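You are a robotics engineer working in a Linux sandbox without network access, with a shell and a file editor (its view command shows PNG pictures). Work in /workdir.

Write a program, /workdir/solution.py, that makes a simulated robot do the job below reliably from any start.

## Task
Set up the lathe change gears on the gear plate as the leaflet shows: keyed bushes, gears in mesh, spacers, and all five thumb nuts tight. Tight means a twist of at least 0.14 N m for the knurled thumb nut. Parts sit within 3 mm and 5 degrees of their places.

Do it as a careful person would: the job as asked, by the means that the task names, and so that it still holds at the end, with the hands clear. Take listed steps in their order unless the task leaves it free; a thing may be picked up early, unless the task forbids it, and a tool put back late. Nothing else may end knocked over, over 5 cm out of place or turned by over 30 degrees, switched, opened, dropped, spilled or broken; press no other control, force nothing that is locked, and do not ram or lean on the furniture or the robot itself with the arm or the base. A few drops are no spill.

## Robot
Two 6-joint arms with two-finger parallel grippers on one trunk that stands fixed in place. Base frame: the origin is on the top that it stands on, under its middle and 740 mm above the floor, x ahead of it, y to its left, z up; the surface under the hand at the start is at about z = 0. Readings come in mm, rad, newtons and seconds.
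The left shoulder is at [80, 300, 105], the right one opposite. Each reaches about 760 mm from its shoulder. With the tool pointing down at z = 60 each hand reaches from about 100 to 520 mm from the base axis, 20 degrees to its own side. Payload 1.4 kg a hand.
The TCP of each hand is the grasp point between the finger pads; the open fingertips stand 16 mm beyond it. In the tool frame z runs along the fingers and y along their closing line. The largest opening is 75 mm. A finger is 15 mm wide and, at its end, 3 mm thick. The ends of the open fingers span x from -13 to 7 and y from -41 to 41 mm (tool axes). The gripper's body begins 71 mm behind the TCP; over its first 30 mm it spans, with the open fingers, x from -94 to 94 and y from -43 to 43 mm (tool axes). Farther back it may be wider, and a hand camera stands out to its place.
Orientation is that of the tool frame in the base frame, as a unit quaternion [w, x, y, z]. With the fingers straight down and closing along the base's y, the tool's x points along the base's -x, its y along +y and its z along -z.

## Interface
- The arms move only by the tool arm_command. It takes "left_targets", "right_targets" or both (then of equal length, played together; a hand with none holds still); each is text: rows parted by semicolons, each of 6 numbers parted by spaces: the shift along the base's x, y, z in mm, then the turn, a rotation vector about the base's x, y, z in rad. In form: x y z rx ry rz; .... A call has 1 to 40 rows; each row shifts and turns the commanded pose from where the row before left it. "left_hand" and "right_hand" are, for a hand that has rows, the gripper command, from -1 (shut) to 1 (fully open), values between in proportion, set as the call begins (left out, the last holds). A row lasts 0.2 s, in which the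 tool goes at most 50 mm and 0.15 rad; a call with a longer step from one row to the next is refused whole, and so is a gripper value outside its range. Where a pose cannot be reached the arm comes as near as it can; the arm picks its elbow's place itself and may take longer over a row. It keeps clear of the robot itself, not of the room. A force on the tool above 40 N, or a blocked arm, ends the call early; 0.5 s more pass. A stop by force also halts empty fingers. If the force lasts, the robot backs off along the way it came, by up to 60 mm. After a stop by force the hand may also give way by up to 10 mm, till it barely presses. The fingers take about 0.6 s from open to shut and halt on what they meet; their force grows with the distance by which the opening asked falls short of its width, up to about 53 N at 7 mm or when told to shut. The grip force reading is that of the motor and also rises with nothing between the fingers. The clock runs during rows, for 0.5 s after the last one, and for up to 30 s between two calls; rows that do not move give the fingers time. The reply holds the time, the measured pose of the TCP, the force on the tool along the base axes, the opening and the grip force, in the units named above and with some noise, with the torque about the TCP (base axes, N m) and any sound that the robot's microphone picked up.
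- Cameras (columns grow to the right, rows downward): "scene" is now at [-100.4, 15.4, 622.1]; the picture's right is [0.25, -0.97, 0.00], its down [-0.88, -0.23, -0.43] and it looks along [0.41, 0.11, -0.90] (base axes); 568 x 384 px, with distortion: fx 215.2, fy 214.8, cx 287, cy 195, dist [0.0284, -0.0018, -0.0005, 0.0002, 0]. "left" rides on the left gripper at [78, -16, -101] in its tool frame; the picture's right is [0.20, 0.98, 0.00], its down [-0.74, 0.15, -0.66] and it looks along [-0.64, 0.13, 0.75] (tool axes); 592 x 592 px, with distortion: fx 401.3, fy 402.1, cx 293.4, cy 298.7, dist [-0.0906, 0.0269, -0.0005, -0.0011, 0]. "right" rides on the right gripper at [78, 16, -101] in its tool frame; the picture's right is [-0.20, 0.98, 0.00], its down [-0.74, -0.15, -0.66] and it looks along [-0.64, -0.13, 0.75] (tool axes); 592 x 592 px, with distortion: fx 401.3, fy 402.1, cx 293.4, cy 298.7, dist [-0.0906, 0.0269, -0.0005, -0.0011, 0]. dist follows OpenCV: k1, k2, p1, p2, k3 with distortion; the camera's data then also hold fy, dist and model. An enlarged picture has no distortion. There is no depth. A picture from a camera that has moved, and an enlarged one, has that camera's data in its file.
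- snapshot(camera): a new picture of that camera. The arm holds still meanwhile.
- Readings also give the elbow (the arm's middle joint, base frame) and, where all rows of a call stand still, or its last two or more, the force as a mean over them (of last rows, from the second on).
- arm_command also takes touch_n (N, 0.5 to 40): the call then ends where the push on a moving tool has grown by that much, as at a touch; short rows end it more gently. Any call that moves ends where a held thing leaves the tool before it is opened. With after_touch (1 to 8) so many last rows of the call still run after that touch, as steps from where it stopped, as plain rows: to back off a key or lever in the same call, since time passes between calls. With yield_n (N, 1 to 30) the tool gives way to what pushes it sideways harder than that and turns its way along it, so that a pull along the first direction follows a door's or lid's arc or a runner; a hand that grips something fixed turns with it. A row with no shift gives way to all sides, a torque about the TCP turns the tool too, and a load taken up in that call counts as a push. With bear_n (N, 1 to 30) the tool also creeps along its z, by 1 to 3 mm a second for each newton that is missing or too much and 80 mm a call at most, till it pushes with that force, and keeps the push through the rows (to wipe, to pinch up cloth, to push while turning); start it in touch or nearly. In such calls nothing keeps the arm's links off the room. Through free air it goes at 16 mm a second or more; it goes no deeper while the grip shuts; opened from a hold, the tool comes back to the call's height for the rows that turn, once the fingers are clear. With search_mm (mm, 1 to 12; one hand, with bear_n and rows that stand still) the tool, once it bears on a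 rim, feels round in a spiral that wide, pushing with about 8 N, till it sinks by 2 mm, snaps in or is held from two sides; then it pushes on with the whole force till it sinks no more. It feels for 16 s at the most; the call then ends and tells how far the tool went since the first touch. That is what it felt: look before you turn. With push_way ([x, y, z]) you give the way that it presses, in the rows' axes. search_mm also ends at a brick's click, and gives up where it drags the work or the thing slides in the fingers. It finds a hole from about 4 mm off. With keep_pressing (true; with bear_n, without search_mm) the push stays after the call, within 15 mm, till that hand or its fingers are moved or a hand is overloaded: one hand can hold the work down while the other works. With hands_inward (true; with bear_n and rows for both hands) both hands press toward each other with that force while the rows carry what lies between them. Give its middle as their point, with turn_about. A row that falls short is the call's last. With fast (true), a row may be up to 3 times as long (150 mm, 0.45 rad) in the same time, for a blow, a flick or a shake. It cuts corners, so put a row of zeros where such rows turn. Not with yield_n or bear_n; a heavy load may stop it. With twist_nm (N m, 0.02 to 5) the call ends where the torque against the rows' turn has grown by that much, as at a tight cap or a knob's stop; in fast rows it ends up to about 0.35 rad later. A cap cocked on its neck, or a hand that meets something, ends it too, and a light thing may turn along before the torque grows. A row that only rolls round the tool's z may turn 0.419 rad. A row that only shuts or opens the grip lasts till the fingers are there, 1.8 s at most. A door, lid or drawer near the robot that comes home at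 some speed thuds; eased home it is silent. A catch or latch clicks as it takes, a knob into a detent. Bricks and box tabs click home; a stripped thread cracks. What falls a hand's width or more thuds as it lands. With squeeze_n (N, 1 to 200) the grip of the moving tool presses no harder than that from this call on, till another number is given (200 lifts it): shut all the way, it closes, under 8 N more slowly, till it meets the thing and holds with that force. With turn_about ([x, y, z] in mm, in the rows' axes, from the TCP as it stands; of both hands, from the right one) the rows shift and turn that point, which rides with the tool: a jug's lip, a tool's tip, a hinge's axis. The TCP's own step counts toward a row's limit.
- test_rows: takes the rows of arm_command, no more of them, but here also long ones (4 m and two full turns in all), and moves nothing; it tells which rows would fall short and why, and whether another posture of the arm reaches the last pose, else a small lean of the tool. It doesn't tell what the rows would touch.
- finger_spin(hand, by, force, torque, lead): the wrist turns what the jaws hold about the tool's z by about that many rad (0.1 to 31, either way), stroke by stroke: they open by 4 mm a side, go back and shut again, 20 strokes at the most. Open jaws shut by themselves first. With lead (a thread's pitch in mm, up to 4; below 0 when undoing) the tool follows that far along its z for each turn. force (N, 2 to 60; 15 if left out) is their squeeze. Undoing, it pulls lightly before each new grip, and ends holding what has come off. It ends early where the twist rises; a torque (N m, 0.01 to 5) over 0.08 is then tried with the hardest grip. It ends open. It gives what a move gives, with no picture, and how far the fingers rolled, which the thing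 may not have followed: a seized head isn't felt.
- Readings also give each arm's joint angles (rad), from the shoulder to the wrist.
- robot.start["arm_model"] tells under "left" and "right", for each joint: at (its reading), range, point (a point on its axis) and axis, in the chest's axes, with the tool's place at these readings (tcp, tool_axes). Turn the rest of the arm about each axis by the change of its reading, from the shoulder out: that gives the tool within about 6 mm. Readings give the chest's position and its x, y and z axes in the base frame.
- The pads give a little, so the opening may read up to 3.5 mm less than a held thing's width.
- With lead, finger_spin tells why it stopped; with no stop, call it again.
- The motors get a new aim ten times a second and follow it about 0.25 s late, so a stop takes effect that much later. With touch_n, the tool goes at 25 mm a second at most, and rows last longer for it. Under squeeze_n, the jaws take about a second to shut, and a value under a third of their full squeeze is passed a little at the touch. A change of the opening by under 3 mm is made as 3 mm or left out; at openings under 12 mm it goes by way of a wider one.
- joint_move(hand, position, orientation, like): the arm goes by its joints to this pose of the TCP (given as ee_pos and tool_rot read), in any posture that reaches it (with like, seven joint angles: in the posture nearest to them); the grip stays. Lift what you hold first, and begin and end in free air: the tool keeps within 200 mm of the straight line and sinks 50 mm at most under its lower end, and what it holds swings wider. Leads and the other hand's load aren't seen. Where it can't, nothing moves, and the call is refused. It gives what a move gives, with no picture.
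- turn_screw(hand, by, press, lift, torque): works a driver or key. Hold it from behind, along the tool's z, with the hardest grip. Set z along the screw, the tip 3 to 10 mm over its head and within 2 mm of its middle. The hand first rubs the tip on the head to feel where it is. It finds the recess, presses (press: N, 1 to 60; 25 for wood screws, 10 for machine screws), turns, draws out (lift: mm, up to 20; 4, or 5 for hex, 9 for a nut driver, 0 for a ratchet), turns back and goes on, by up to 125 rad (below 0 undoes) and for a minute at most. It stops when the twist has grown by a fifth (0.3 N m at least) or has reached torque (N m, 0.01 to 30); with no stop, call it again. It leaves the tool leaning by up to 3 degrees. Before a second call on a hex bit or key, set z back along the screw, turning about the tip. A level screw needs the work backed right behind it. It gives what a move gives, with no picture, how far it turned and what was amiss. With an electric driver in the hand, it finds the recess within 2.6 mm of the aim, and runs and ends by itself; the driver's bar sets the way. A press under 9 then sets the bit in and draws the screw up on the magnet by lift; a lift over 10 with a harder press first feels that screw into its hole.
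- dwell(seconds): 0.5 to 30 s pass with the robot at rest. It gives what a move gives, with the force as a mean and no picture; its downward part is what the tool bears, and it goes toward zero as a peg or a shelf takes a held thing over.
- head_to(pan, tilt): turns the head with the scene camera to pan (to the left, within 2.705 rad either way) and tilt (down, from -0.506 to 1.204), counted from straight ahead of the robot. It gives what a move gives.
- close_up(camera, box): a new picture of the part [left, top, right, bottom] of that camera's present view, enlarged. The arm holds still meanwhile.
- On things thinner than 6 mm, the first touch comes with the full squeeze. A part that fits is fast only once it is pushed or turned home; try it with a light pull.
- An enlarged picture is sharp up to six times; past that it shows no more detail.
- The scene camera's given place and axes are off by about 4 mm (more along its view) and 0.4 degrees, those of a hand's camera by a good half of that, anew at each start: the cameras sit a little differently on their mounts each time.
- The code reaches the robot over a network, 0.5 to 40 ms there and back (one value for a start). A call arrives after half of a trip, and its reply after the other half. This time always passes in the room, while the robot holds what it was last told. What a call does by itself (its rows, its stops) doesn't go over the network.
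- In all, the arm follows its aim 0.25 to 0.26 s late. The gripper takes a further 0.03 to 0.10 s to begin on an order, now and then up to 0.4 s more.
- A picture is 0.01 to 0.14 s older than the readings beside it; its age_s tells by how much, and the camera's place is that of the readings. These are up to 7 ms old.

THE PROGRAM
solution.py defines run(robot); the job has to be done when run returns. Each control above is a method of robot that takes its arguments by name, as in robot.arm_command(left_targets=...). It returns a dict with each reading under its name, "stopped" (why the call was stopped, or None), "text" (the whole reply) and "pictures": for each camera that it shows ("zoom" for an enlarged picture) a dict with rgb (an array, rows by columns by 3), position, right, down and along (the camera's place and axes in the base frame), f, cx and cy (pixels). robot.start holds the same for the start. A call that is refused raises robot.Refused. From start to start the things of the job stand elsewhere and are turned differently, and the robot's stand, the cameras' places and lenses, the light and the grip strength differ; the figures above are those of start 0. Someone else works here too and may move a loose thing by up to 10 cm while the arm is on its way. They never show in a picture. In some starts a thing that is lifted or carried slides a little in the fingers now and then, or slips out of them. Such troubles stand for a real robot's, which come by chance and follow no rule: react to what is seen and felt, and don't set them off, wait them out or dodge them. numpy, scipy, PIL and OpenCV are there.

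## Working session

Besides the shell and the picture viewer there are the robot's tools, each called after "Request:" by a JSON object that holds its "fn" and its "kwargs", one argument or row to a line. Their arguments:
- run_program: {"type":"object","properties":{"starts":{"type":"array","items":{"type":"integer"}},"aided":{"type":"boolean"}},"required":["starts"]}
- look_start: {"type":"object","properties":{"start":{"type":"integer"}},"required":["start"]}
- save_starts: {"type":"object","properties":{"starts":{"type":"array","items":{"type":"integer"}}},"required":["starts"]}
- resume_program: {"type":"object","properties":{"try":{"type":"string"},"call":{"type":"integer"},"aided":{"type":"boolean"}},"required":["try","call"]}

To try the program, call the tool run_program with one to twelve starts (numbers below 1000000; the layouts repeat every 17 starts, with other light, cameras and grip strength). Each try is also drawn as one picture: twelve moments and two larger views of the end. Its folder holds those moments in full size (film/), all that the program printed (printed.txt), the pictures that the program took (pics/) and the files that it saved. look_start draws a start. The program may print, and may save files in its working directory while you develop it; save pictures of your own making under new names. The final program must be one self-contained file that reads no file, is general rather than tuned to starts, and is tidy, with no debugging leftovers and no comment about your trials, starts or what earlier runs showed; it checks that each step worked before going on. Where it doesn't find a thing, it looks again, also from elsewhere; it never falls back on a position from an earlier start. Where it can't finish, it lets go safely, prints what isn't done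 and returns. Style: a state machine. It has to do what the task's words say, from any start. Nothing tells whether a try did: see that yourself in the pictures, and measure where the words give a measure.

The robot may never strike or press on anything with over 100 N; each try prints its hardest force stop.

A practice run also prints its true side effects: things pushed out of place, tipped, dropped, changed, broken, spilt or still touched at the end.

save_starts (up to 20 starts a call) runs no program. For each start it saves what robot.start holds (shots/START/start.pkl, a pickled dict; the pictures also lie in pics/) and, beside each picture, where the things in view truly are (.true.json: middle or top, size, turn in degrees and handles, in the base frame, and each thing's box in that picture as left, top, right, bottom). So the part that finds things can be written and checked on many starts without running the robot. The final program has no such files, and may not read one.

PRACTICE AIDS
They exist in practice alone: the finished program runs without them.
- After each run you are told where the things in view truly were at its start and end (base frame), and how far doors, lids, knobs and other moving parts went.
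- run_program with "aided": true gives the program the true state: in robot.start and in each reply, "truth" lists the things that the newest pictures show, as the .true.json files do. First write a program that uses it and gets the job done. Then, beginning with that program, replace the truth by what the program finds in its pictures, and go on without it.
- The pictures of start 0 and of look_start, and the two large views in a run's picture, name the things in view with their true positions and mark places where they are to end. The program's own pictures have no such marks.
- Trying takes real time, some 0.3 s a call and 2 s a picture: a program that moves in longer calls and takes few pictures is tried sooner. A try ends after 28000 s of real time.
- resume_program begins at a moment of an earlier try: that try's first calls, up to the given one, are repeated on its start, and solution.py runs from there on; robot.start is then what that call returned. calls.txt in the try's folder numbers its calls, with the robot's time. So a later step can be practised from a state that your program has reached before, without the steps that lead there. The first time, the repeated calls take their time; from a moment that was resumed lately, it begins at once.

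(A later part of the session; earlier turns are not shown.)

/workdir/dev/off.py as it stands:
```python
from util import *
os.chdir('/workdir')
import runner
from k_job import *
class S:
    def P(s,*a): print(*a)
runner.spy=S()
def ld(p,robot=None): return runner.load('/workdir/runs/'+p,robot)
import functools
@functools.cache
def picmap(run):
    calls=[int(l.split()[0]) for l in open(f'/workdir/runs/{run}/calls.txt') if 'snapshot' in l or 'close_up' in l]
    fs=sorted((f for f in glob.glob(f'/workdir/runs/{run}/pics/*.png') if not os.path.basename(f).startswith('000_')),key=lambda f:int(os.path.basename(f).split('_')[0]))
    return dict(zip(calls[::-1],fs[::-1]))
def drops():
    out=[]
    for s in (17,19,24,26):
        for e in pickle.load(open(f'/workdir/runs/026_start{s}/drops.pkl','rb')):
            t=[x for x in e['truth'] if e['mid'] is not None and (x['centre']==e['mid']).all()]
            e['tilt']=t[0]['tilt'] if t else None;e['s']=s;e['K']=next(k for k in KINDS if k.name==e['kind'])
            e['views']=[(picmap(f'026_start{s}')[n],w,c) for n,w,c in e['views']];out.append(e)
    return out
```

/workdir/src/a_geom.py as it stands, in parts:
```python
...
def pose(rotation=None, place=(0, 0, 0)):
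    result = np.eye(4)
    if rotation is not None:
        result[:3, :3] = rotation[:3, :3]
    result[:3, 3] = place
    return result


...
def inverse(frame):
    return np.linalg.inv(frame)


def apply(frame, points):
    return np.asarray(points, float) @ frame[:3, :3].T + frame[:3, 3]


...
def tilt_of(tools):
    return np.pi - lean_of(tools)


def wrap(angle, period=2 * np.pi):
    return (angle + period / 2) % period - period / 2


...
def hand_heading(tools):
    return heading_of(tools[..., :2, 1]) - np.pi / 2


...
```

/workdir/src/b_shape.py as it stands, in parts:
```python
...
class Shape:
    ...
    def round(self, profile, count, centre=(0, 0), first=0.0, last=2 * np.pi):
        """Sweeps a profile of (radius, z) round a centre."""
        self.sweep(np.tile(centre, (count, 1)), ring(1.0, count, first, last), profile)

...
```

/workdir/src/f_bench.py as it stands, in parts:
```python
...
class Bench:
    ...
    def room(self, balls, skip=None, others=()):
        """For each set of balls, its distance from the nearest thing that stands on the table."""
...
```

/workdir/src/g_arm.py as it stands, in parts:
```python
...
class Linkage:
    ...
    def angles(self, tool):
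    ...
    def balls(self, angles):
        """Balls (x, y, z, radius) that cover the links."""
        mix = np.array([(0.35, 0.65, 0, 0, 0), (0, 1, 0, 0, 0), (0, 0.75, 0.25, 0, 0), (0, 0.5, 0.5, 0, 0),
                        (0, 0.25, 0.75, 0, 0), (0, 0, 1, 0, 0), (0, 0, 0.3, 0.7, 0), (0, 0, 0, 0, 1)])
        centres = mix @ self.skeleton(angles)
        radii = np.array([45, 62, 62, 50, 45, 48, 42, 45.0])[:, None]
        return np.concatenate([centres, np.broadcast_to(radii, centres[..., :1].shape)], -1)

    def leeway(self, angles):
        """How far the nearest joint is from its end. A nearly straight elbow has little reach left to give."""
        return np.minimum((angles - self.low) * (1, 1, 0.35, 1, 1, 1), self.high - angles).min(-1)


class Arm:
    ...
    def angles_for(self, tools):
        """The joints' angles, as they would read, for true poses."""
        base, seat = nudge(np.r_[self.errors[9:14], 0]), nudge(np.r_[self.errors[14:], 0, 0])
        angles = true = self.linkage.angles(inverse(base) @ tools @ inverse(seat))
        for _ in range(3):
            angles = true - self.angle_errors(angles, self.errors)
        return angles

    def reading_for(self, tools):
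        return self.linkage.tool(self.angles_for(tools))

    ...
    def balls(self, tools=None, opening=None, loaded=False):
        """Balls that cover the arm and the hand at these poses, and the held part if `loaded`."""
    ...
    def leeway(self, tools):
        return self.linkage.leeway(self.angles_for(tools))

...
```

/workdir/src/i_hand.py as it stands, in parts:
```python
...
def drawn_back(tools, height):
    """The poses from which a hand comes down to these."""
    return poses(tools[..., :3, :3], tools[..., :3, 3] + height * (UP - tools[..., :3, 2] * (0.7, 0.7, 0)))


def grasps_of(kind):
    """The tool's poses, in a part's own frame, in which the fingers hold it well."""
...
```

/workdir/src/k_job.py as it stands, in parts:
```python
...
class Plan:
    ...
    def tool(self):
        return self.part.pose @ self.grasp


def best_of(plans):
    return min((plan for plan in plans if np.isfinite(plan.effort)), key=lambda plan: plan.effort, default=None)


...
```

Request:
{"fn": "run_program", "kwargs": {
  "starts": [56,40,42,46,48,37],
  "aided": true
}}

```text
start 56: the program ran to its end; ended at 1192 s after 710 calls; force stops 0; side effects: none; picture: runs/029_start56/film.png
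truly, at the start (base frame, mm): keyed bush middle [220.0, -189.0, 14.0], turned -91.0 degrees; change gear middle [363.0, 609.0, 6.0], turned 32.0 degrees; gear spacer middle [180.0, -329.0, 6.0], turned -32.0 degrees; keyed bush middle [361.0, 200.0, 14.0], turned -39.0 degrees; change gear middle [254.0, 618.0, 6.0], turned 88.0 degrees; gear spacer middle [169.0, 216.0, 6.0], turned -111.0 degrees; keyed bush middle [132.0, -97.0, 14.0], turned 42.0 degrees; change gear middle [443.0, 494.0, 6.0], turned 162.0 degrees; change gear middle [101.0, 436.0, 6.0], turned -46.0 degrees; keyed bush middle [88.0, -4.0, 14.0], turned -161.0 degrees; change gear middle [87.0, 533.0, 6.0], turned -123.0 degrees; keyed bush middle [462.0, -120.0, 14.0], turned -60.0 degrees; change gear middle [379.0, 339.0, 6.0], turned 95.0 degrees; gear spacer middle [236.0, -92.0, 6.0], turned -153.0 degrees; knurled thumb nut middle [81.0, -159.0, 8.0], turned -101.0 degrees; knurled thumb nut middle [138.0, 78.0, 8.0], turned 35.0 degrees
truly, at the end (base frame, mm): keyed bush middle [262.0, 163.0, 36.0], turned -152.0 degrees; keyed bush middle [243.0, 213.0, 36.0], turned 9.0 degrees; gear spacer middle [169.0, 216.0, 6.0], turned -111.0 degrees; change gear middle [243.0, 214.0, 32.0], turned 10.0 degrees; change gear middle [243.0, 213.0, 43.0], turned 10.0 degrees; change gear middle [262.0, 163.0, 42.0], turned -151.0 degrees; keyed bush middle [242.0, 120.0, 36.0], turned -24.0 degrees; change gear middle [242.0, 120.0, 31.0], turned -22.0 degrees; knurled thumb nut middle [138.0, 78.0, 8.0], turned 35.0 degrees; knurled thumb nut middle [403.0, -6.0, 8.0], turned -154.0 degrees; knurled thumb nut middle [293.0, -45.0, 8.0], turned -145.0 degrees; knurled thumb nut middle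 [304.0, -125.0, 8.0], turned -90.0 degrees; gear train leaflet middle [562.0, 137.0, 133.0], turned -82.0 degrees
Setback: the keyed bush is not where it was
Setback: the left arm did not get through: out of reach
Setback: the left arm did not get through: out of reach
Setback: the left arm did not get through: out of reach
Setback: the left arm did not get through: out of reach
Setback: the left arm did not get through: out of reach
halted at recover spacer on stud 5

start 40: the program ran to its end; ended at 1713 s after 1146 calls; force stops 0; side effects: cg nut1 is still touched; picture: runs/029_start40/film.png
truly, at the start (base frame, mm): keyed bush middle [402.0, 70.0, 14.0], turned 141.0 degrees; gear spacer middle [394.0, -200.0, 6.0], turned 138.0 degrees; keyed bush middle [460.0, 70.0, 14.0], turned 111.0 degrees; change gear middle [151.0, 526.0, 6.0], turned 177.0 degrees; gear spacer middle [258.0, -87.0, 6.0], turned -75.0 degrees; keyed bush middle [326.0, -291.0, 14.0], turned 49.0 degrees; change gear middle [94.0, 430.0, 6.0], turned 11.0 degrees; change gear middle [381.0, 404.0, 6.0], turned -18.0 degrees; keyed bush middle [75.0, 74.0, 14.0], turned 113.0 degrees; change gear middle [455.0, 491.0, 6.0], turned 34.0 degrees; change gear middle [520.0, 395.0, 6.0], turned -73.0 degrees; keyed bush middle [93.0, -132.0, 14.0], turned 12.0 degrees; change gear middle [436.0, 170.0, 6.0], turned -166.0 degrees; gear spacer middle [384.0, -26.0, 6.0], turned 16.0 degrees; knurled thumb nut middle [324.0, -164.0, 8.0], turned -75.0 degrees; knurled thumb nut middle [241.0, -240.0, 8.0], turned -120.0 degrees
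truly, at the end (base frame, mm): change gear middle [294.0, 251.0, 32.0], turned -134.0 degrees; gear spacer middle [292.0, 71.0, 43.0], turned 101.0 degrees; change gear middle [314.0, 207.0, 32.0], turned 83.0 degrees; gear spacer middle [294.0, 251.0, 43.0], turned -139.0 degrees; change gear middle [293.0, 163.0, 32.0], turned -133.0 degrees; change gear middle [293.0, 163.0, 43.0], turned -134.0 degrees; change gear middle [312.0, 113.0, 43.0], turned -119.0 degrees; change gear middle [292.0, 70.0, 32.0], turned 102.0 degrees; gear spacer middle [314.0, 207.0, 43.0], turned 85.0 degrees; knurled thumb nut middle [474.0, 358.0, 62.0], turned -11.0 degrees; knurled thumb nut middle [492.0, -150.0, 8.0], turned -80.0 degrees; knurled thumb nut middle [415.0, -77.0, 8.0], turned 147.0 degrees; knurled thumb nut middle [448.0, -125.0, 8.0], turned -11.0 degrees; gear train leaflet middle [619.0, 121.0, 133.0], turned -90.0 degrees
Setback: the left arm did not get through: stopped in row 6 (left hand): the held thing left the tool; the commanded pose is now the measured one
Setback: injected drop
Setback: the thumb nut is not where it was
Setback: injected drop
Setback: the thumb nut is not where it was
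Setback: injected drop
Setback: the thumb nut is not where it was
Setback: there is no free place for the thumb nut
Setback: the left arm doesn't reach that far
Setback: the left arm doesn't reach that far
halted at recover thumb nut on stud 1

start 42: the program ran to its end; ended at 3431 s after 1947 calls; force stops 0; side effects: none; picture: runs/029_start42/film.png
truly, at the start (base frame, mm): keyed bush middle [398.0, -231.0, 14.0], turned -74.0 degrees; change gear middle [171.0, 349.0, 6.0], turned -7.0 degrees; gear spacer middle [254.0, -332.0, 6.0], turned -65.0 degrees; keyed bush middle [397.0, 9.0, 14.0], turned 54.0 degrees; change gear middle [468.0, 342.0, 6.0], turned -166.0 degrees; gear spacer middle [443.0, 107.0, 6.0], turned -32.0 degrees; keyed bush middle [375.0, -308.0, 14.0], turned -50.0 degrees; change gear middle [145.0, 556.0, 6.0], turned 113.0 degrees; keyed bush middle [131.0, -183.0, 14.0], turned 175.0 degrees; change gear middle [425.0, 250.0, 6.0], turned -175.0 degrees; change gear middle [430.0, 542.0, 6.0], turned -7.0 degrees; keyed bush middle [157.0, -50.0, 14.0], turned 34.0 degrees; change gear middle [309.0, 384.0, 6.0], turned 41.0 degrees; gear spacer middle [263.0, -269.0, 6.0], turned -177.0 degrees; knurled thumb nut middle [188.0, 253.0, 8.0], turned -149.0 degrees; knurled thumb nut middle [179.0, 89.0, 8.0], turned -46.0 degrees
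truly, at the end (base frame, mm): keyed bush middle [292.0, 70.0, 36.0], turned 129.0 degrees; change gear middle [294.0, 250.0, 32.0], turned -131.0 degrees; gear spacer middle [314.0, 208.0, 43.0], turned 82.0 degrees; change gear middle [314.0, 208.0, 32.0], turned 80.0 degrees; gear spacer middle [294.0, 251.0, 43.0], turned -129.0 degrees; change gear middle [293.0, 164.0, 32.0], turned -116.0 degrees; change gear middle [293.0, 163.0, 43.0], turned -113.0 degrees; keyed bush middle [293.0, 164.0, 36.0], turned -114.0 degrees; change gear middle [312.0, 113.0, 43.0], turned -125.0 degrees; change gear middle [292.0, 70.0, 32.0], turned 129.0 degrees; gear spacer middle [292.0, 70.0, 43.0], turned 129.0 degrees; knurled thumb nut middle [292.0, 70.0, 57.0], turned -114.0 degrees; knurled thumb nut middle [294.0, 251.0, 57.0], turned 1.0 degrees; knurled thumb nut middle [314.0, 208.0, 57.0], turned 72.0 degrees; knurled thumb nut middle [293.0, 163.0, 57.0], turned -123.0 degrees; knurled thumb nut middle [312.0, 113.0, 57.0], turned 55.0 degrees
Setback: the keyed bush is not where it was
Setback: injected drop
Setback: injected drop
Setback: the thumb nut is not where it was
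Setback: the thumb nut is not where it was
Setback: injected drop
Setback: the thumb nut is not where it was
Setback: injected drop
Setback: the thumb nut is not where it was
Setback: injected drop
Setback: the thumb nut is not where it was
Setback: injected drop
Setback: the thumb nut is not where it was
The gear train is set up.

start 46: the program ran to its end; ended at 1398 s after 865 calls; force stops 0; side effects: cg nut3 is still touched; picture: runs/029_start46/film.png
truly, at the start (base frame, mm): keyed bush middle [165.0, 142.0, 14.0], turned 73.0 degrees; change gear middle [226.0, 350.0, 6.0], turned -122.0 degrees; gear spacer middle [81.0, -175.0, 6.0], turned -13.0 degrees; keyed bush middle [196.0, 69.0, 14.0], turned 122.0 degrees; change gear middle [330.0, 619.0, 6.0], turned -54.0 degrees; gear spacer middle [261.0, -207.0, 6.0], turned 121.0 degrees; change gear middle [416.0, 304.0, 6.0], turned -179.0 degrees; change gear middle [393.0, 120.0, 6.0], turned -58.0 degrees; keyed bush middle [161.0, -79.0, 14.0], turned -91.0 degrees; change gear middle [166.0, 523.0, 6.0], turned 57.0 degrees; change gear middle [396.0, 415.0, 6.0], turned -138.0 degrees; keyed bush middle [487.0, -177.0, 14.0], turned 75.0 degrees; change gear middle [551.0, 434.0, 6.0], turned -3.0 degrees; gear spacer middle [460.0, -259.0, 6.0], turned -175.0 degrees; knurled thumb nut middle [328.0, -105.0, 8.0], turned 174.0 degrees; knurled thumb nut middle [275.0, -313.0, 8.0], turned -92.0 degrees
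truly, at the end (base frame, mm): change gear middle [294.0, 251.0, 32.0], turned 127.0 degrees; gear spacer middle [292.0, 70.0, 43.0], turned 103.0 degrees; change gear middle [314.0, 208.0, 32.0], turned 111.0 degrees; gear spacer middle [294.0, 251.0, 43.0], turned 125.0 degrees; change gear middle [293.0, 163.0, 32.0], turned 77.0 degrees; change gear middle [293.0, 163.0, 43.0], turned 76.0 degrees; change gear middle [312.0, 112.0, 43.0], turned -19.0 degrees; change gear middle [292.0, 70.0, 32.0], turned 104.0 degrees; gear spacer middle [314.0, 208.0, 43.0], turned 113.0 degrees; knurled thumb nut middle [395.0, 349.0, 102.0], turned 97.0 degrees; gear train leaflet middle [564.0, 127.0, 133.0], turned -91.0 degrees
Setback: the keyed bush is not where it was
Setback: the left arm finds no free way
Setback: injected drop
Setback: the thumb nut is not where it was
Setback: there is no free place for the thumb nut
Setback: there is no free place for the thumb nut
Setback: there is no free place for the thumb nut
halted at recover thumb nut on stud 1

start 48: the program ran to its end; ended at 2976 s after 1601 calls; force stops 0; side effects: none; picture: runs/029_start48/film.png
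truly, at the start (base frame, mm): keyed bush middle [181.0, 84.0, 14.0], turned -169.0 degrees; gear spacer middle [259.0, -305.0, 6.0], turned 136.0 degrees; keyed bush middle [417.0, 48.0, 14.0], turned -116.0 degrees; change gear middle [235.0, 661.0, 6.0], turned -142.0 degrees; gear spacer middle [368.0, -168.0, 6.0], turned 71.0 degrees; keyed bush middle [132.0, -55.0, 14.0], turned -56.0 degrees; change gear middle [398.0, 310.0, 6.0], turned 101.0 degrees; change gear middle [163.0, 546.0, 6.0], turned -87.0 degrees; keyed bush middle [369.0, -290.0, 14.0], turned 74.0 degrees; change gear middle [532.0, 455.0, 6.0], turned 58.0 degrees; change gear middle [424.0, 429.0, 6.0], turned 26.0 degrees; keyed bush middle [209.0, -133.0, 14.0], turned -168.0 degrees; gear spacer middle [136.0, 141.0, 6.0], turned 6.0 degrees; knurled thumb nut middle [192.0, 167.0, 8.0], turned -131.0 degrees; knurled thumb nut middle [374.0, -343.0, 8.0], turned -154.0 degrees; knurled thumb nut middle [445.0, -112.0, 8.0], turned -57.0 degrees
truly, at the end (base frame, mm): change gear middle [294.0, 250.0, 32.0], turned -108.0 degrees; gear spacer middle [314.0, 208.0, 43.0], turned 44.0 degrees; change gear middle [314.0, 208.0, 32.0], turned 45.0 degrees; gear spacer middle [292.0, 70.0, 43.0], turned 120.0 degrees; change gear middle [293.0, 163.0, 32.0], turned 101.0 degrees; change gear middle [294.0, 164.0, 43.0], turned 101.0 degrees; keyed bush middle [292.0, 70.0, 36.0], turned 120.0 degrees; change gear middle [312.0, 113.0, 43.0], turned -145.0 degrees; change gear middle [292.0, 70.0, 32.0], turned 120.0 degrees; gear spacer middle [294.0, 251.0, 43.0], turned -109.0 degrees; knurled thumb nut middle [294.0, 250.0, 57.0], turned -36.0 degrees; knurled thumb nut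 middle [293.0, 163.0, 57.0], turned 88.0 degrees; knurled thumb nut middle [292.0, 70.0, 57.0], turned 144.0 degrees; knurled thumb nut middle [312.0, 113.0, 57.0], turned -20.0 degrees; knurled thumb nut middle [314.0, 208.0, 57.0], turned -86.0 degrees
Setback: the keyed bush is not where it was
Setback: injected drop
Setback: the thumb nut is not where it was
Setback: injected drop
Setback: the thumb nut is not where it was
The gear train is set up.

start 37: the program ran to its end; ended at 1686 s after 1095 calls; force stops 0; side effects: cg nut1 is still touched; picture: runs/029_start37/film.png
truly, at the start (base frame, mm): keyed bush middle [525.0, -108.0, 14.0], turned -72.0 degrees; change gear middle [-95.0, 56.0, 6.0], turned 114.0 degrees; gear spacer middle [715.0, -283.0, 6.0], turned 25.0 degrees; keyed bush middle [540.0, -337.0, 14.0], turned -29.0 degrees; change gear middle [117.0, -162.0, 6.0], turned 47.0 degrees; gear spacer middle [498.0, -419.0, 6.0], turned 132.0 degrees; change gear middle [47.0, 155.0, 6.0], turned 28.0 degrees; change gear middle [392.0, -101.0, 6.0], turned 163.0 degrees; keyed bush middle [334.0, -381.0, 14.0], turned 114.0 degrees; change gear middle [325.0, -39.0, 6.0], turned 75.0 degrees; change gear middle [287.0, 167.0, 6.0], turned -77.0 degrees; keyed bush middle [672.0, -381.0, 14.0], turned -150.0 degrees; change gear middle [160.0, 7.0, 6.0], turned -145.0 degrees; gear spacer middle [500.0, -155.0, 6.0], turned -137.0 degrees; knurled thumb nut middle [462.0, -56.0, 8.0], turned 135.0 degrees; knurled thumb nut middle [181.0, -220.0, 8.0], turned 165.0 degrees
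truly, at the end (base frame, mm): keyed bush middle [304.0, -172.0, 36.0], turned 101.0 degrees; gear spacer middle [369.0, -239.0, 43.0], turned 88.0 degrees; keyed bush middle [353.0, -195.0, 36.0], turned 131.0 degrees; gear spacer middle [243.0, -110.0, 43.0], turned 153.0 degrees; keyed bush middle [287.0, -126.0, 36.0], turned 129.0 degrees; change gear middle [304.0, -172.0, 32.0], turned 102.0 degrees; change gear middle [304.0, -172.0, 43.0], turned 102.0 degrees; keyed bush middle [243.0, -110.0, 36.0], turned 153.0 degrees; change gear middle [353.0, -195.0, 32.0], turned 130.0 degrees; change gear middle [353.0, -195.0, 43.0], turned 133.0 degrees; keyed bush middle [369.0, -239.0, 36.0], turned 86.0 degrees; change gear middle [369.0, -239.0, 32.0], turned 88.0 degrees; gear spacer middle [288.0, -126.0, 43.0], turned 130.0 degrees; knurled thumb nut middle [462.0, -56.0, 8.0], turned 135.0 degrees; knurled thumb nut middle [220.0, -285.0, 102.0], turned 70.0 degrees; knurled thumb nut middle [479.0, -213.0, 8.0], turned -103.0 degrees
Setback: the spacer is not where it was
Setback: injected drop
Setback: the thumb nut is not where it was
Setback: injected drop
Setback: the thumb nut is not where it was
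Setback: injected drop
Setback: the thumb nut is not where it was
Setback: there is no free place for the thumb nut
Setback: there is no free place for the thumb nut
Setback: there is no free place for the thumb nut
halted at recover thumb nut on stud 1
```

```bash
cd /workdir; for s in 46 37; do echo "#### $s"; n=$(grep -m1 "DROPPED" runs/029_start$s/log.txt | sed 's/\[//; s/ .*//'); ./lg 029_start$s $n 1000 | grep -v " see .* 0.00 2..\| plate \|align\|lower\|stroke\|nut at\|tighten\|== \|at grasp\| comb \|errors\|mount\|injected" | grep -v "fallen.* 0\.[0-5].+" | cut -c1-130 | tail -32; done; ./lq 029_start56 670
```

```text
#### 46
[776 1299s] DROPPED [297.09 253.4 84.08] 0
[779 1301s] TRUTH []
[784 1314s] down 6 -2.8645447235774277
[788 1321s] choice left 2.9 0 None [300. 480. 7.5] [0.79 0.18 1.82 1.14 -0. -1.57] tilt 0.00 lean 0 24 38.0
[792 1323s] see nut sh 0.00 lk 0.02 key 0.00 181 [-21.46 -7.13 19.57 -0.05 0.03 -0.51]
[792 1323s] SETBACK the nut is not where it was
[848 1362s] fallen? nut [375.82 357.32 10. ] 0.70+0.43 250 [392.83 350.68 6.92] 179
[849 1362s] fallen? nut [392.83 350.68 6.92] 0.88+0.48 248 [391.87 350.71 7.69] 180
[849 1362s] choice left 1.2 3 None [391.87 350.71 7.69] [0.26 0.39 1.55 1.2 0. -1.01] tilt 0.00 lean 179 24.0 28.0
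[852 1369s] fallen? nut [391.87 350.71 7.69] 0.73+0.45 257 [392.3 349.93 7.79] 180
[853 1369s] fallen? nut [392.3 349.93 7.79] 0.83+0.49 254 [392.28 349.97 7.76] 180
[854 1369s] fallen? nut [392.28 349.97 7.76] 0.83+0.49 253 [392.25 349.99 7.75] 180
[860 1381s] gripped 21.5 59.0
[861 1383s] SETBACK there is no free place for the nut
[863 1391s] SETBACK there is no free place for the nut
[865 1398s] SETBACK there is no free place for the nut
#### 37
[933 1466s] gripped 22.4 57.2
[935 1468s] see nut sh 0.91 lk 0.42 key 0.00 164 [0.04 0.12 -0.2 1.92 1.24 0.18]
[939 1480s] DROPPED [249.95 -145.8 90.77] 46
[942 1482s] TRUTH []
[948 1501s] down 6 -4.062276224422317
[949 1503s] down 10 -4.1401904270278544
[953 1511s] choice right 3.0 0 None [340. -400. 7.5] [-0.45 0.28 1.7 1.17 -0. 0.85] tilt 0.00 lean 0 24 38.0
[957 1513s] SETBACK the nut is not where it was
[968 1530s] choice right 3.1 0 None [256.64 -261.53 7.5 ] [-0.02 -0.21 2.2 1.15 -0. 1.56] tilt 0.00 lean 0 24 38.0
[971 1536s] fallen? nut [256.64 -261.53 7.5 ] 0.78+0.39 219 [256.48 -261.68 7.5 ] 0
[972 1536s] fallen? nut [256.48 -261.68 7.5 ] 0.82+0.40 223 [256.51 -261.68 7.58] 0
[973 1536s] fallen? nut [256.51 -261.68 7.58] 0.84+0.40 223 [256.55 -261.63 7.7 ] 0
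[979 1546s] gripped 22.0 57.0
[981 1548s] see nut sh 0.95 lk 0.45 key 0.00 161 [0.07 -0.04 -0.53 2.34 -0.23 -1.2 ]
[984 1558s] DROPPED [240.93 -113.83 82.32] 0
[987 1559s] TRUTH []
[992 1577s] down 6 -4.120634398795507
[993 1579s] down 10 -4.46930866834026
[997 1586s] choice right 3.0 0 None [340. -400. 7.5] [-0.35 0.33 1.62 1.19 -0. 0.06] tilt 0.00 lean 0 24 38.0
[1001 1589s] SETBACK the nut is not where it was
[1072 1632s] fallen? nut [339.05 -245.91 66.62] 0.65+0.35 216 [338.39 -246.09 67.47] 4
[1077 1647s] fallen? nut [211.16 -297.04 10. ] 0.74+0.43 251 [220.53 -288.02 9.63] 178
[1078 1647s] fallen? nut [220.53 -288.02 9.63] 0.82+0.47 250 [221.94 -287.82 8.19] 180
[1079 1647s] fallen? nut [221.94 -287.82 8.19] 0.85+0.49 250 [222.02 -287.83 8.25] 180
[1079 1647s] choice right 0.8 3 None [222.02 -287.83 8.25] [-0.12 -0.24 2.23 1.15 -0. 0.84] tilt 0.00 lean 179 24.0 28.0
[1082 1655s] fallen? nut [222.02 -287.83 8.25] 0.79+0.47 264 [221.83 -287.14 7.21] 180
[1083 1655s] fallen? nut [221.83 -287.14 7.21] 0.84+0.47 264 [221.79 -287.04 7.65] 180
[1084 1655s] fallen? nut [221.79 -287.04 7.65] 0.83+0.48 266 [221.87 -287.09 7.69] 180
[1090 1669s] gripped 22.4 57.0
[1091 1670s] SETBACK there is no free place for the nut
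[1093 1680s] SETBACK there is no free place for the nut
[1095 1686s] SETBACK there is no free place for the nut
[682 1122s] PLACED spacer on stud 2 [-0.11 0.19 0.53 0.11 0.11 -0.13]
[686 1130s] choice left 9.5 1 None [167.66 214.87 5.5 ] [-1.15 -0.64 2.46 1.23 0.59 -1.42] tilt 0.60 lean 0 27.8 33.8
[687 1137s] ! arm_command ["left hand out of reach, approached as far as the arm can: row 26 (row 26: the arm would meet the robot's bo
[687 1137s] SETBACK the left arm did not get through: out of reach
[693 1147s] choice left 13.5 1 None [167.66 214.87 5.5 ] [-1.15 -0.64 2.46 1.23 0.59 -1.42] tilt 0.60 lean 0 27.8 33.8
[694 1154s] ! arm_command ["left hand out of reach, approached as far as the arm can: row 26 (row 26: the arm would meet the robot's bo
[694 1154s] SETBACK the left arm did not get through: out of reach
[696 1156s] ! arm_command ["left hand out of reach, approached as far as the arm can: row 2 (row 2: the arm would meet the robot's body
[696 1156s] SETBACK the left arm did not get through: out of reach
[702 1167s] choice left 17.5 1 None [167.66 214.87 5.5 ] [-1.15 -0.64 2.46 1.23 0.59 -1.42] tilt 0.60 lean 0 27.8 33.8
[703 1174s] ! arm_command ["left hand out of reach, approached as far as the arm can: row 26 (row 26: the arm would meet the robot's bo
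[703 1174s] SETBACK the left arm did not get through: out of reach
[709 1185s] choice left 21.5 1 None [167.66 214.87 5.5 ] [-1.15 -0.64 2.46 1.23 0.59 -1.42] tilt 0.60 lean 0 27.8 33.8
[710 1192s] ! arm_command ["left hand out of reach, approached as far as the arm can: row 26 (row 26: the arm would meet the robot's bo
[710 1192s] SETBACK the left arm did not get through: out of reach
```

```bash
cd /workdir; grep -m1 "out of reach" runs/029_start56/log.txt | cut -c1-500; grep -h "out of reach, " runs/*/log.txt | cut -c1-260 | sed 's/.*(row/(row/' | sort | uniq -c | sort -rn | head -5; awk '/^== /{n=$2} n==687||n==694||n==696' runs/029_start56/replies.txt | grep "left_ee\|left_joint"; cd dev; cat > t_.py <<'E'
from off import *
np.set_printoptions(precision=2,suppress=True,linewidth=150)
j=ld('029_start56/st/686_approach.pkl');q=j.plan;h=q.hand;part=q.part
for t in (q.tool,drawn_back(q.tool,HOVER)):
    b=h.balls(t,q.opening);r=j.bench.room(b[:,None],part)
    print(h.reading_for(t)[:3,3],h.angles_for(t),[(i,r[i].round()) for i in np.argsort(r)[:5]])
for f in (j.drags,j.pinchings):
    q=best_of(f(part))
    if q: print(q.hand.side,'%.1f'%q.effort,q.way,q.hand.room(q.tool[None],q.opening,q.part),apply(inverse(q.grasp),q.part.kind.middle),hand_heading(q.tool),tilt_of(q.tool),q.hand.linkage.angles(q.tool))
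G=grasps_of(SPACER);T=part.pose@G
for h in j.hands:
  ok=np.minimum(h.leeway(T),h.leeway(drawn_back(T,HOVER)))>.05
  r=np.minimum(h.room(T,34,part),h.room(drawn_back(T,HOVER),34,part));r[~ok]=-99
  for i in np.argsort(-r)[:6]:
    b=h.balls(T[i],34);rr=j.bench.room(b[:,None],part)
    print(h.side,'%.1f'%r[i],'hd %.2f tilt %.2f'%(wrap(hand_heading(T[i])),np.arcsin(-T[i][2,0])*-1),h.linkage.angles(T[i]),rr.argmin(),b[rr.argmin()])
E
python t_.py
```

```text
[687 1137s]    ! arm_command ["left hand out of reach, approached as far as the arm can: row 26 (row 26: the arm would meet the robot's body; short by 14.0 mm and 0.035 rad)"] None
      1 (row 3: joint 4 at its end (1 is at the shoulder); short by 36.0 mm and 0.052 rad)'] None
      1 (row 2: the arm would meet the robot's body; short by 4.0 mm and 0.017 rad)"] None
      1 (row 26: the arm would meet the robot's body; short by 9.0 mm and 0.017 rad)"] None
      1 (row 26: the arm would meet the robot's body; short by 14.0 mm and 0.035 rad)"] None
      1 (row 26: the arm would meet the robot's body; short by 13.0 mm and 0.035 rad)"] None
left_ee_pos: [140.9, 198.0, 79.3]
left_joint angles: [1.253, -0.597, 0.0, 2.424, 1.307, 2.094, 1.497]
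left_ee_pos: [144.4, 198.2, 74.2]
left_joint angles: [1.262, -0.585, 0.0, 2.445, 1.286, 2.121, 1.51]
left_ee_pos: [142.6, 199.1, 74.7]
left_joint angles: [1.283, -0.579, 0.0, 2.442, 1.306, 2.128, 1.543]
[161.88 213.94  18.02] [-1.12 -0.63  2.46  1.22  0.57 -1.33] [(np.int64(8), np.float64(1.0)), (np.int64(5), np.float64(2.0)), (np.int64(2), np.float64(3.0)), (np.int64(48), np.float64(4.0)), (np.int64(1), np.float64(5.0))]
[144.81 209.68  63.23] [-1.27 -0.64  2.27  1.51  0.58 -1.51] [(np.int64(42), np.float64(2.0)), (np.int64(39), np.float64(3.0)), (np.int64(40), np.float64(16.0)), (np.int64(36), np.float64(17.0)), (np.int64(46), np.float64(19.0))]
left 7.3 [-50.  -86.6   0. ] [3.46] [-1.5  31.13 18.85] 0.5554901880012575 0.30000000000000027 [-0.31 -0.58  2.4   1.09 -0.19 -0.89]
left 2.9 None [2.18] [-5.  0. 17.] 0.0 0.0 [-0.53 -0.33  2.27  1.2   0.   -0.53]
left 1.0 hd 0.29 tilt -0.60 [-1.15 -0.64  2.46  1.23  0.59 -1.42] 8 [179.35 197.51  24.26   3.2 ]
left 0.1 hd 0.03 tilt -0.15 [-0.6  -0.47  2.35  1.14  0.09 -0.63] 8 [179.94 195.25  18.75   3.2 ]
left -0.7 hd 0.16 tilt -0.30 [-0.73 -0.6   2.41  1.14  0.23 -0.87] 8 [180.8  196.76  21.02   3.2 ]
left -0.9 hd 0.42 tilt -0.60 [-1.16 -0.55  2.43  1.27  0.6  -1.58] 8 [181.51 199.18  24.26   3.2 ]
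left -1.0 hd 0.03 tilt -0.30 [-0.73 -0.62  2.42  1.12  0.2  -0.73] 48 [ 53.71 194.23  95.53  24.  ]
left -1.1 hd 0.29 tilt -0.72 [-1.33 -0.57  2.47  1.28  0.72 -1.64] 42 [112.27 225.28  81.03  19.  ]
right -1.7 hd 0.56 tilt -0.72 [ 1.49  0.72  1.11  0.83 -0.56  0.8 ] 39 [119.92 220.55  65.33  17.  ]
right -2.0 hd 0.56 tilt -0.60 [ 1.46  0.79  0.96  1.   -0.46  0.81] 5 [182.52 201.49  15.38   2.8 ]
right -3.1 hd 0.69 tilt -0.72 [ 1.48  0.67  1.21  0.71 -0.49  0.65] 5 [183.63 203.13  16.13   2.8 ]
right -3.2 hd 0.56 tilt -0.45 [ 1.42  0.9   0.72  1.22 -0.34  0.81] 8 [185.16 202.19  22.87   3.2 ]
right -3.6 hd 0.69 tilt -0.60 [ 1.45  0.74  1.04  0.9  -0.4   0.67] 5 [184.14 203.55  15.38   2.8 ]
right -3.9 hd 0.42 tilt -0.45 [ 1.43  0.94  0.63  1.31 -0.37  0.95] 48 [ 45.72 178.4   77.92  24.  ]
```

```bash
cd /workdir; ./lg 029_start40 1125 40 | cut -c1-140 | tail -22; grep -B6 -A1 "no free way" runs/029_start46/log.txt runs/028_start45/log.txt -h | sed 's/  */ /g' | cut -c1-150; grep -B8 -A60 "left the tool" runs/029_start40/log.txt | grep -v "settle\|== \| see .* 0.00 2..\|found" | sed 's/  */ /g' | cut -c1-130 | head -24
```

```text
[1128 1679s] comb [445.49 413.42 10. ] [0 121 0 0 2 0 0 363 0 0 0 0 482]
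[1129 1679s] fallen? nut [428.84 377.04 10. ] 0.40+0.05 141 [433.22 355.43 26.09] 59
[1130 1679s] fallen? nut [448.57 324.03 10. ] 0.73+0.48 251 [477.97 354.69 6.46] 179
[1131 1679s] fallen? nut [477.97 354.69 6.46] 0.87+0.51 250 [476.35 354.66 7.61] 180
[1131 1679s] == begin_step nut on stud 1 t2018 c225 m240
[1131 1679s] == choose nut on stud 1 t2018 c225 m240
[1131 1679s] choice left 2.0 3 None [476.35 354.66 7.61] [0.03 0.6 1.23 1.31 -0. 1.67] tilt 0.00 lean 179 24.0 28.0
[1131 1679s] == approach nut on stud 1 t2018 c225 m256
[1134 1689s] fallen? nut [476.35 354.66 7.61] 0.58+0.40 257 [478.69 354.06 4.74] 178
[1135 1689s] fallen? nut [478.69 354.06 4.74] 0.69+0.43 261 [478.49 355.68 7.64] 180
[1136 1689s] fallen? nut [478.49 355.68 7.64] 0.74+0.46 261 [478.47 355.77 7.7 ] 180
[1137 1689s] == take nut on stud 1 t2032 c230 m256
[1139 1697s] see nut sh 0.79 lk 0.52 key 0.00 246 [-0.2 0.24 0.06 -0.07 0.07 0.1 ]
[1142 1704s] at grasp [0.18 0.04 -0.41 -0.17 -0.02 0.04]
[1143 1705s] gripped 22.6 52.6
[1144 1707s] == set_aside nut on stud 1 t2043 c230 m256
[1144 1707s] SETBACK there is no free place for the nut
[1144 1707s] == recover nut on stud 1 t2047 c234 m256
[1145 1711s] SETBACK the left arm doesn't reach that far
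[1145 1711s] == recover nut on stud 1 t2053 c234 m256
[1146 1713s] SETBACK the left arm doesn't reach that far
[1146 1713s] == recover nut on stud 1 t2055 c234 m256
[424 690s] plate 0.78 216 [ 1.19 -1.33 -0.61 -0.4 -0.11 -0.18]
[425 690s] see keyed bush sh 0.89 lk 0.81 key 1.99 279 [ 0.21 -0.37 -0.59 -0.31 -0.22 -1.09]
[425 690s] key -1.0927877758694815 -1.0927877758694815
[425 690s] == choose gear 27 on stud 5 t862 c64 m200
[425 690s] choice left 5.0 0 None [553.09 437.64 5.5 ] [ 0.35 0.99 0.54 1.61 0. -1.98] tilt 0.00 lean 0 58 72.0
[425 690s] == approach gear 27 on stud 5 t862 c64 m200
[425 690s] SETBACK the left arm finds no free way
[425 690s] == recover gear 27 on stud 5 t871 c72 m200
--
[626 1136s] plate 0.62 226 [-0.33 -0.44 0.35 0.03 0.07 0.14]
[627 1136s] see keyed bush sh 0.96 lk 0.79 key 2.14 143 [ 0.07 0.18 0.07 0. 0.18 -1.02]
[627 1136s] key -1.024253162905197 -1.024253162905197
[627 1136s] == choose gear 28 on stud 4 t1476 c176 m284
[627 1136s] choice left 4.0 0 None [527.4 344.77 5.5 ] [ 0.18 0.78 0.93 1.43 0. -1.87] tilt 0.00 lean 0 60 74.0
[627 1136s] == approach gear 28 on stud 4 t1476 c176 m284
[627 1136s] SETBACK the left arm finds no free way
[627 1136s] == recover gear 28 on stud 4 t1481 c181 m284
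[328 526s] see gear 24 sh 0.82 lk 0.51 key 2.12 386 [ 0.86 0.45 -0.41 -0.33 0.43 0.13]
[330 531s] at grasp [-0.65 -0.49 0.99 0.04 0.06 -0.24]
[331 532s] gripped 50.7 52.7
[333 534s] see gear 24 sh 0.95 lk 0.58 key 1.37 344 [ 0.23 -0.24 -0.98 -0.41 0.41 0.32]
[334 536s] ! arm_command ['stopped in row 6 (left hand): the held thing left the tool; the commanded pose is now the measured one'
[334 536s] SETBACK the left arm did not get through: stopped in row 6 (left hand): the held thing left the tool; the commanded pos
[339 545s] plate 0.76 369 [-1.01 0.57 -0.08 0.04 -0.03 0.14]
[340 545s] see gear 24 sh 0.23 lk 0.06 key -0.02 338 [-0.8 -4.75 12.91 -0.97 -0.8 1.35]
[341 545s] see gear 24 sh 0.25 lk 0.08 key 0.45 353 [ 3.1 3.5 -0.77 0.67 -1.36 2.86]
[342 545s] see gear 24 sh 0.25 lk 0.09 key 0.64 367 [ 1.28 1.19 -7.47 1.61 0.75 164.53]
[343 545s] see gear 24 sh 0.25 lk 0.05 key 0.40 378 [-1.39 -3.71 3.48 -0.68 -0.2 -5.74]
[344 545s] see gear 24 sh 0.19 lk 0.07 key -0.11 385 [ 5.11 0.81 1.04 0.15 -1. -6.09]
[345 545s] see gear 24 sh 0.26 lk 0.07 key 0.66 341 [ 5.61 4.9 1.29 -6.04 7.9 2.2 ]
[346 545s] see gear 24 sh 0.26 lk 0.07 key 0.74 354 [ 5.41 6.16 -0.09 6.53 -5.65 4.2 ]
[347 545s] see gear 24 sh 0.27 lk 0.09 key -0.08 367 [ 1.9 1.42 -8.2 -0.69 1.07 -4.9 ]
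[348 545s] see gear 24 sh 0.21 lk 0.08 key -0.23 378 [ 6.03 -2.21 4.89 -6.91 3.1 3.26]
[349 545s] see gear 24 sh 0.23 lk 0.06 key -0.24 383 [ 5.99 1.71 -0.53 2.55 -3.29 2.06]
[360 566s] plate 0.79 359 [-0.05 0.21 0.03 0.12 -0.01 -0.04]
[361 566s] see keyed bush sh 0.90 lk 0.84 key 2.72 281 [ 0.22 0.3 -0.52 0.19 -0.17 0.17]
[361 566s] key 0.17298730169613902 0.17298730169613902
[361 566s] choice left 5.2 0 None [206.32 69.91 5.5 ] [-0.96 0.1 1.9 1.04 0.11 -0.8 ] tilt 0.15 lean 0 52 66.0
[364 570s] fallen? gear 24 [206.32 69.91 5.5 ] 0.89+0.69 389 [203.46 68.7 5.56] 0
[365 570s] fallen? gear 24 [203.46 68.7 5.56] 0.90+0.67 390 [203.6 68.61 5.7 ] 0
[368 578s] see gear 24 sh 0.91 lk 0.64 key 2.15 383 [ 0.38 0.15 0.13 -0.27 0. 0.07]
```

```bash
cd /workdir; ls; wc -l src/*.py; cat solution.py; cat dev/stub.py; cat dev/ed.py
```

```text
dev
lg
lq
mont.py
pics
runs
shots
solution.py
src
start0
tmp
   152 src/a_geom.py
   102 src/b_shape.py
   232 src/c_vision.py
   180 src/d_parts.py
   175 src/e_find.py
   121 src/f_bench.py
   350 src/g_arm.py
    97 src/h_head.py
   336 src/i_hand.py
   243 src/j_stud.py
   399 src/k_job.py
  2387 total
import sys; sys.path[:0]=['/workdir/dev']
import runner, drop
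from k_job import *
def run(robot):
    rng=np.random.default_rng(int(abs(robot.start['left_ee_pos'][0])*10+abs(robot.start['left_ee_pos'][2])*1000))
    runner.go(robot,stop=lambda j:j.setbacks>=5,prep=lambda j:drop.install(j,rng,None,.3,lambda s:(1 if s.stud==0 else .3) if s.kind is NUT else 0,again=5))
import sys; sys.path[:0]=['/workdir/dev']
import runner
def run(robot):
    runner.go(robot,stop=lambda j:j.setbacks>=4)
def sub(f,*pairs):
    p='/workdir/src/'+f;s=open(p).read()
    for a,b in zip(pairs[::2],pairs[1::2]):
        if isinstance(a,tuple):
            assert s.count(a[0])==1,(f,a[0],s.count(a[0]));i=s.index(a[0]);j=s.index(a[1],i) if a[1] else len(s);s=s[:i]+b+s[j:]
        else:
            assert s.count(a)==1,(f,a,s.count(a));s=s.replace(a,b)
    open(p,'w').write(s)
```

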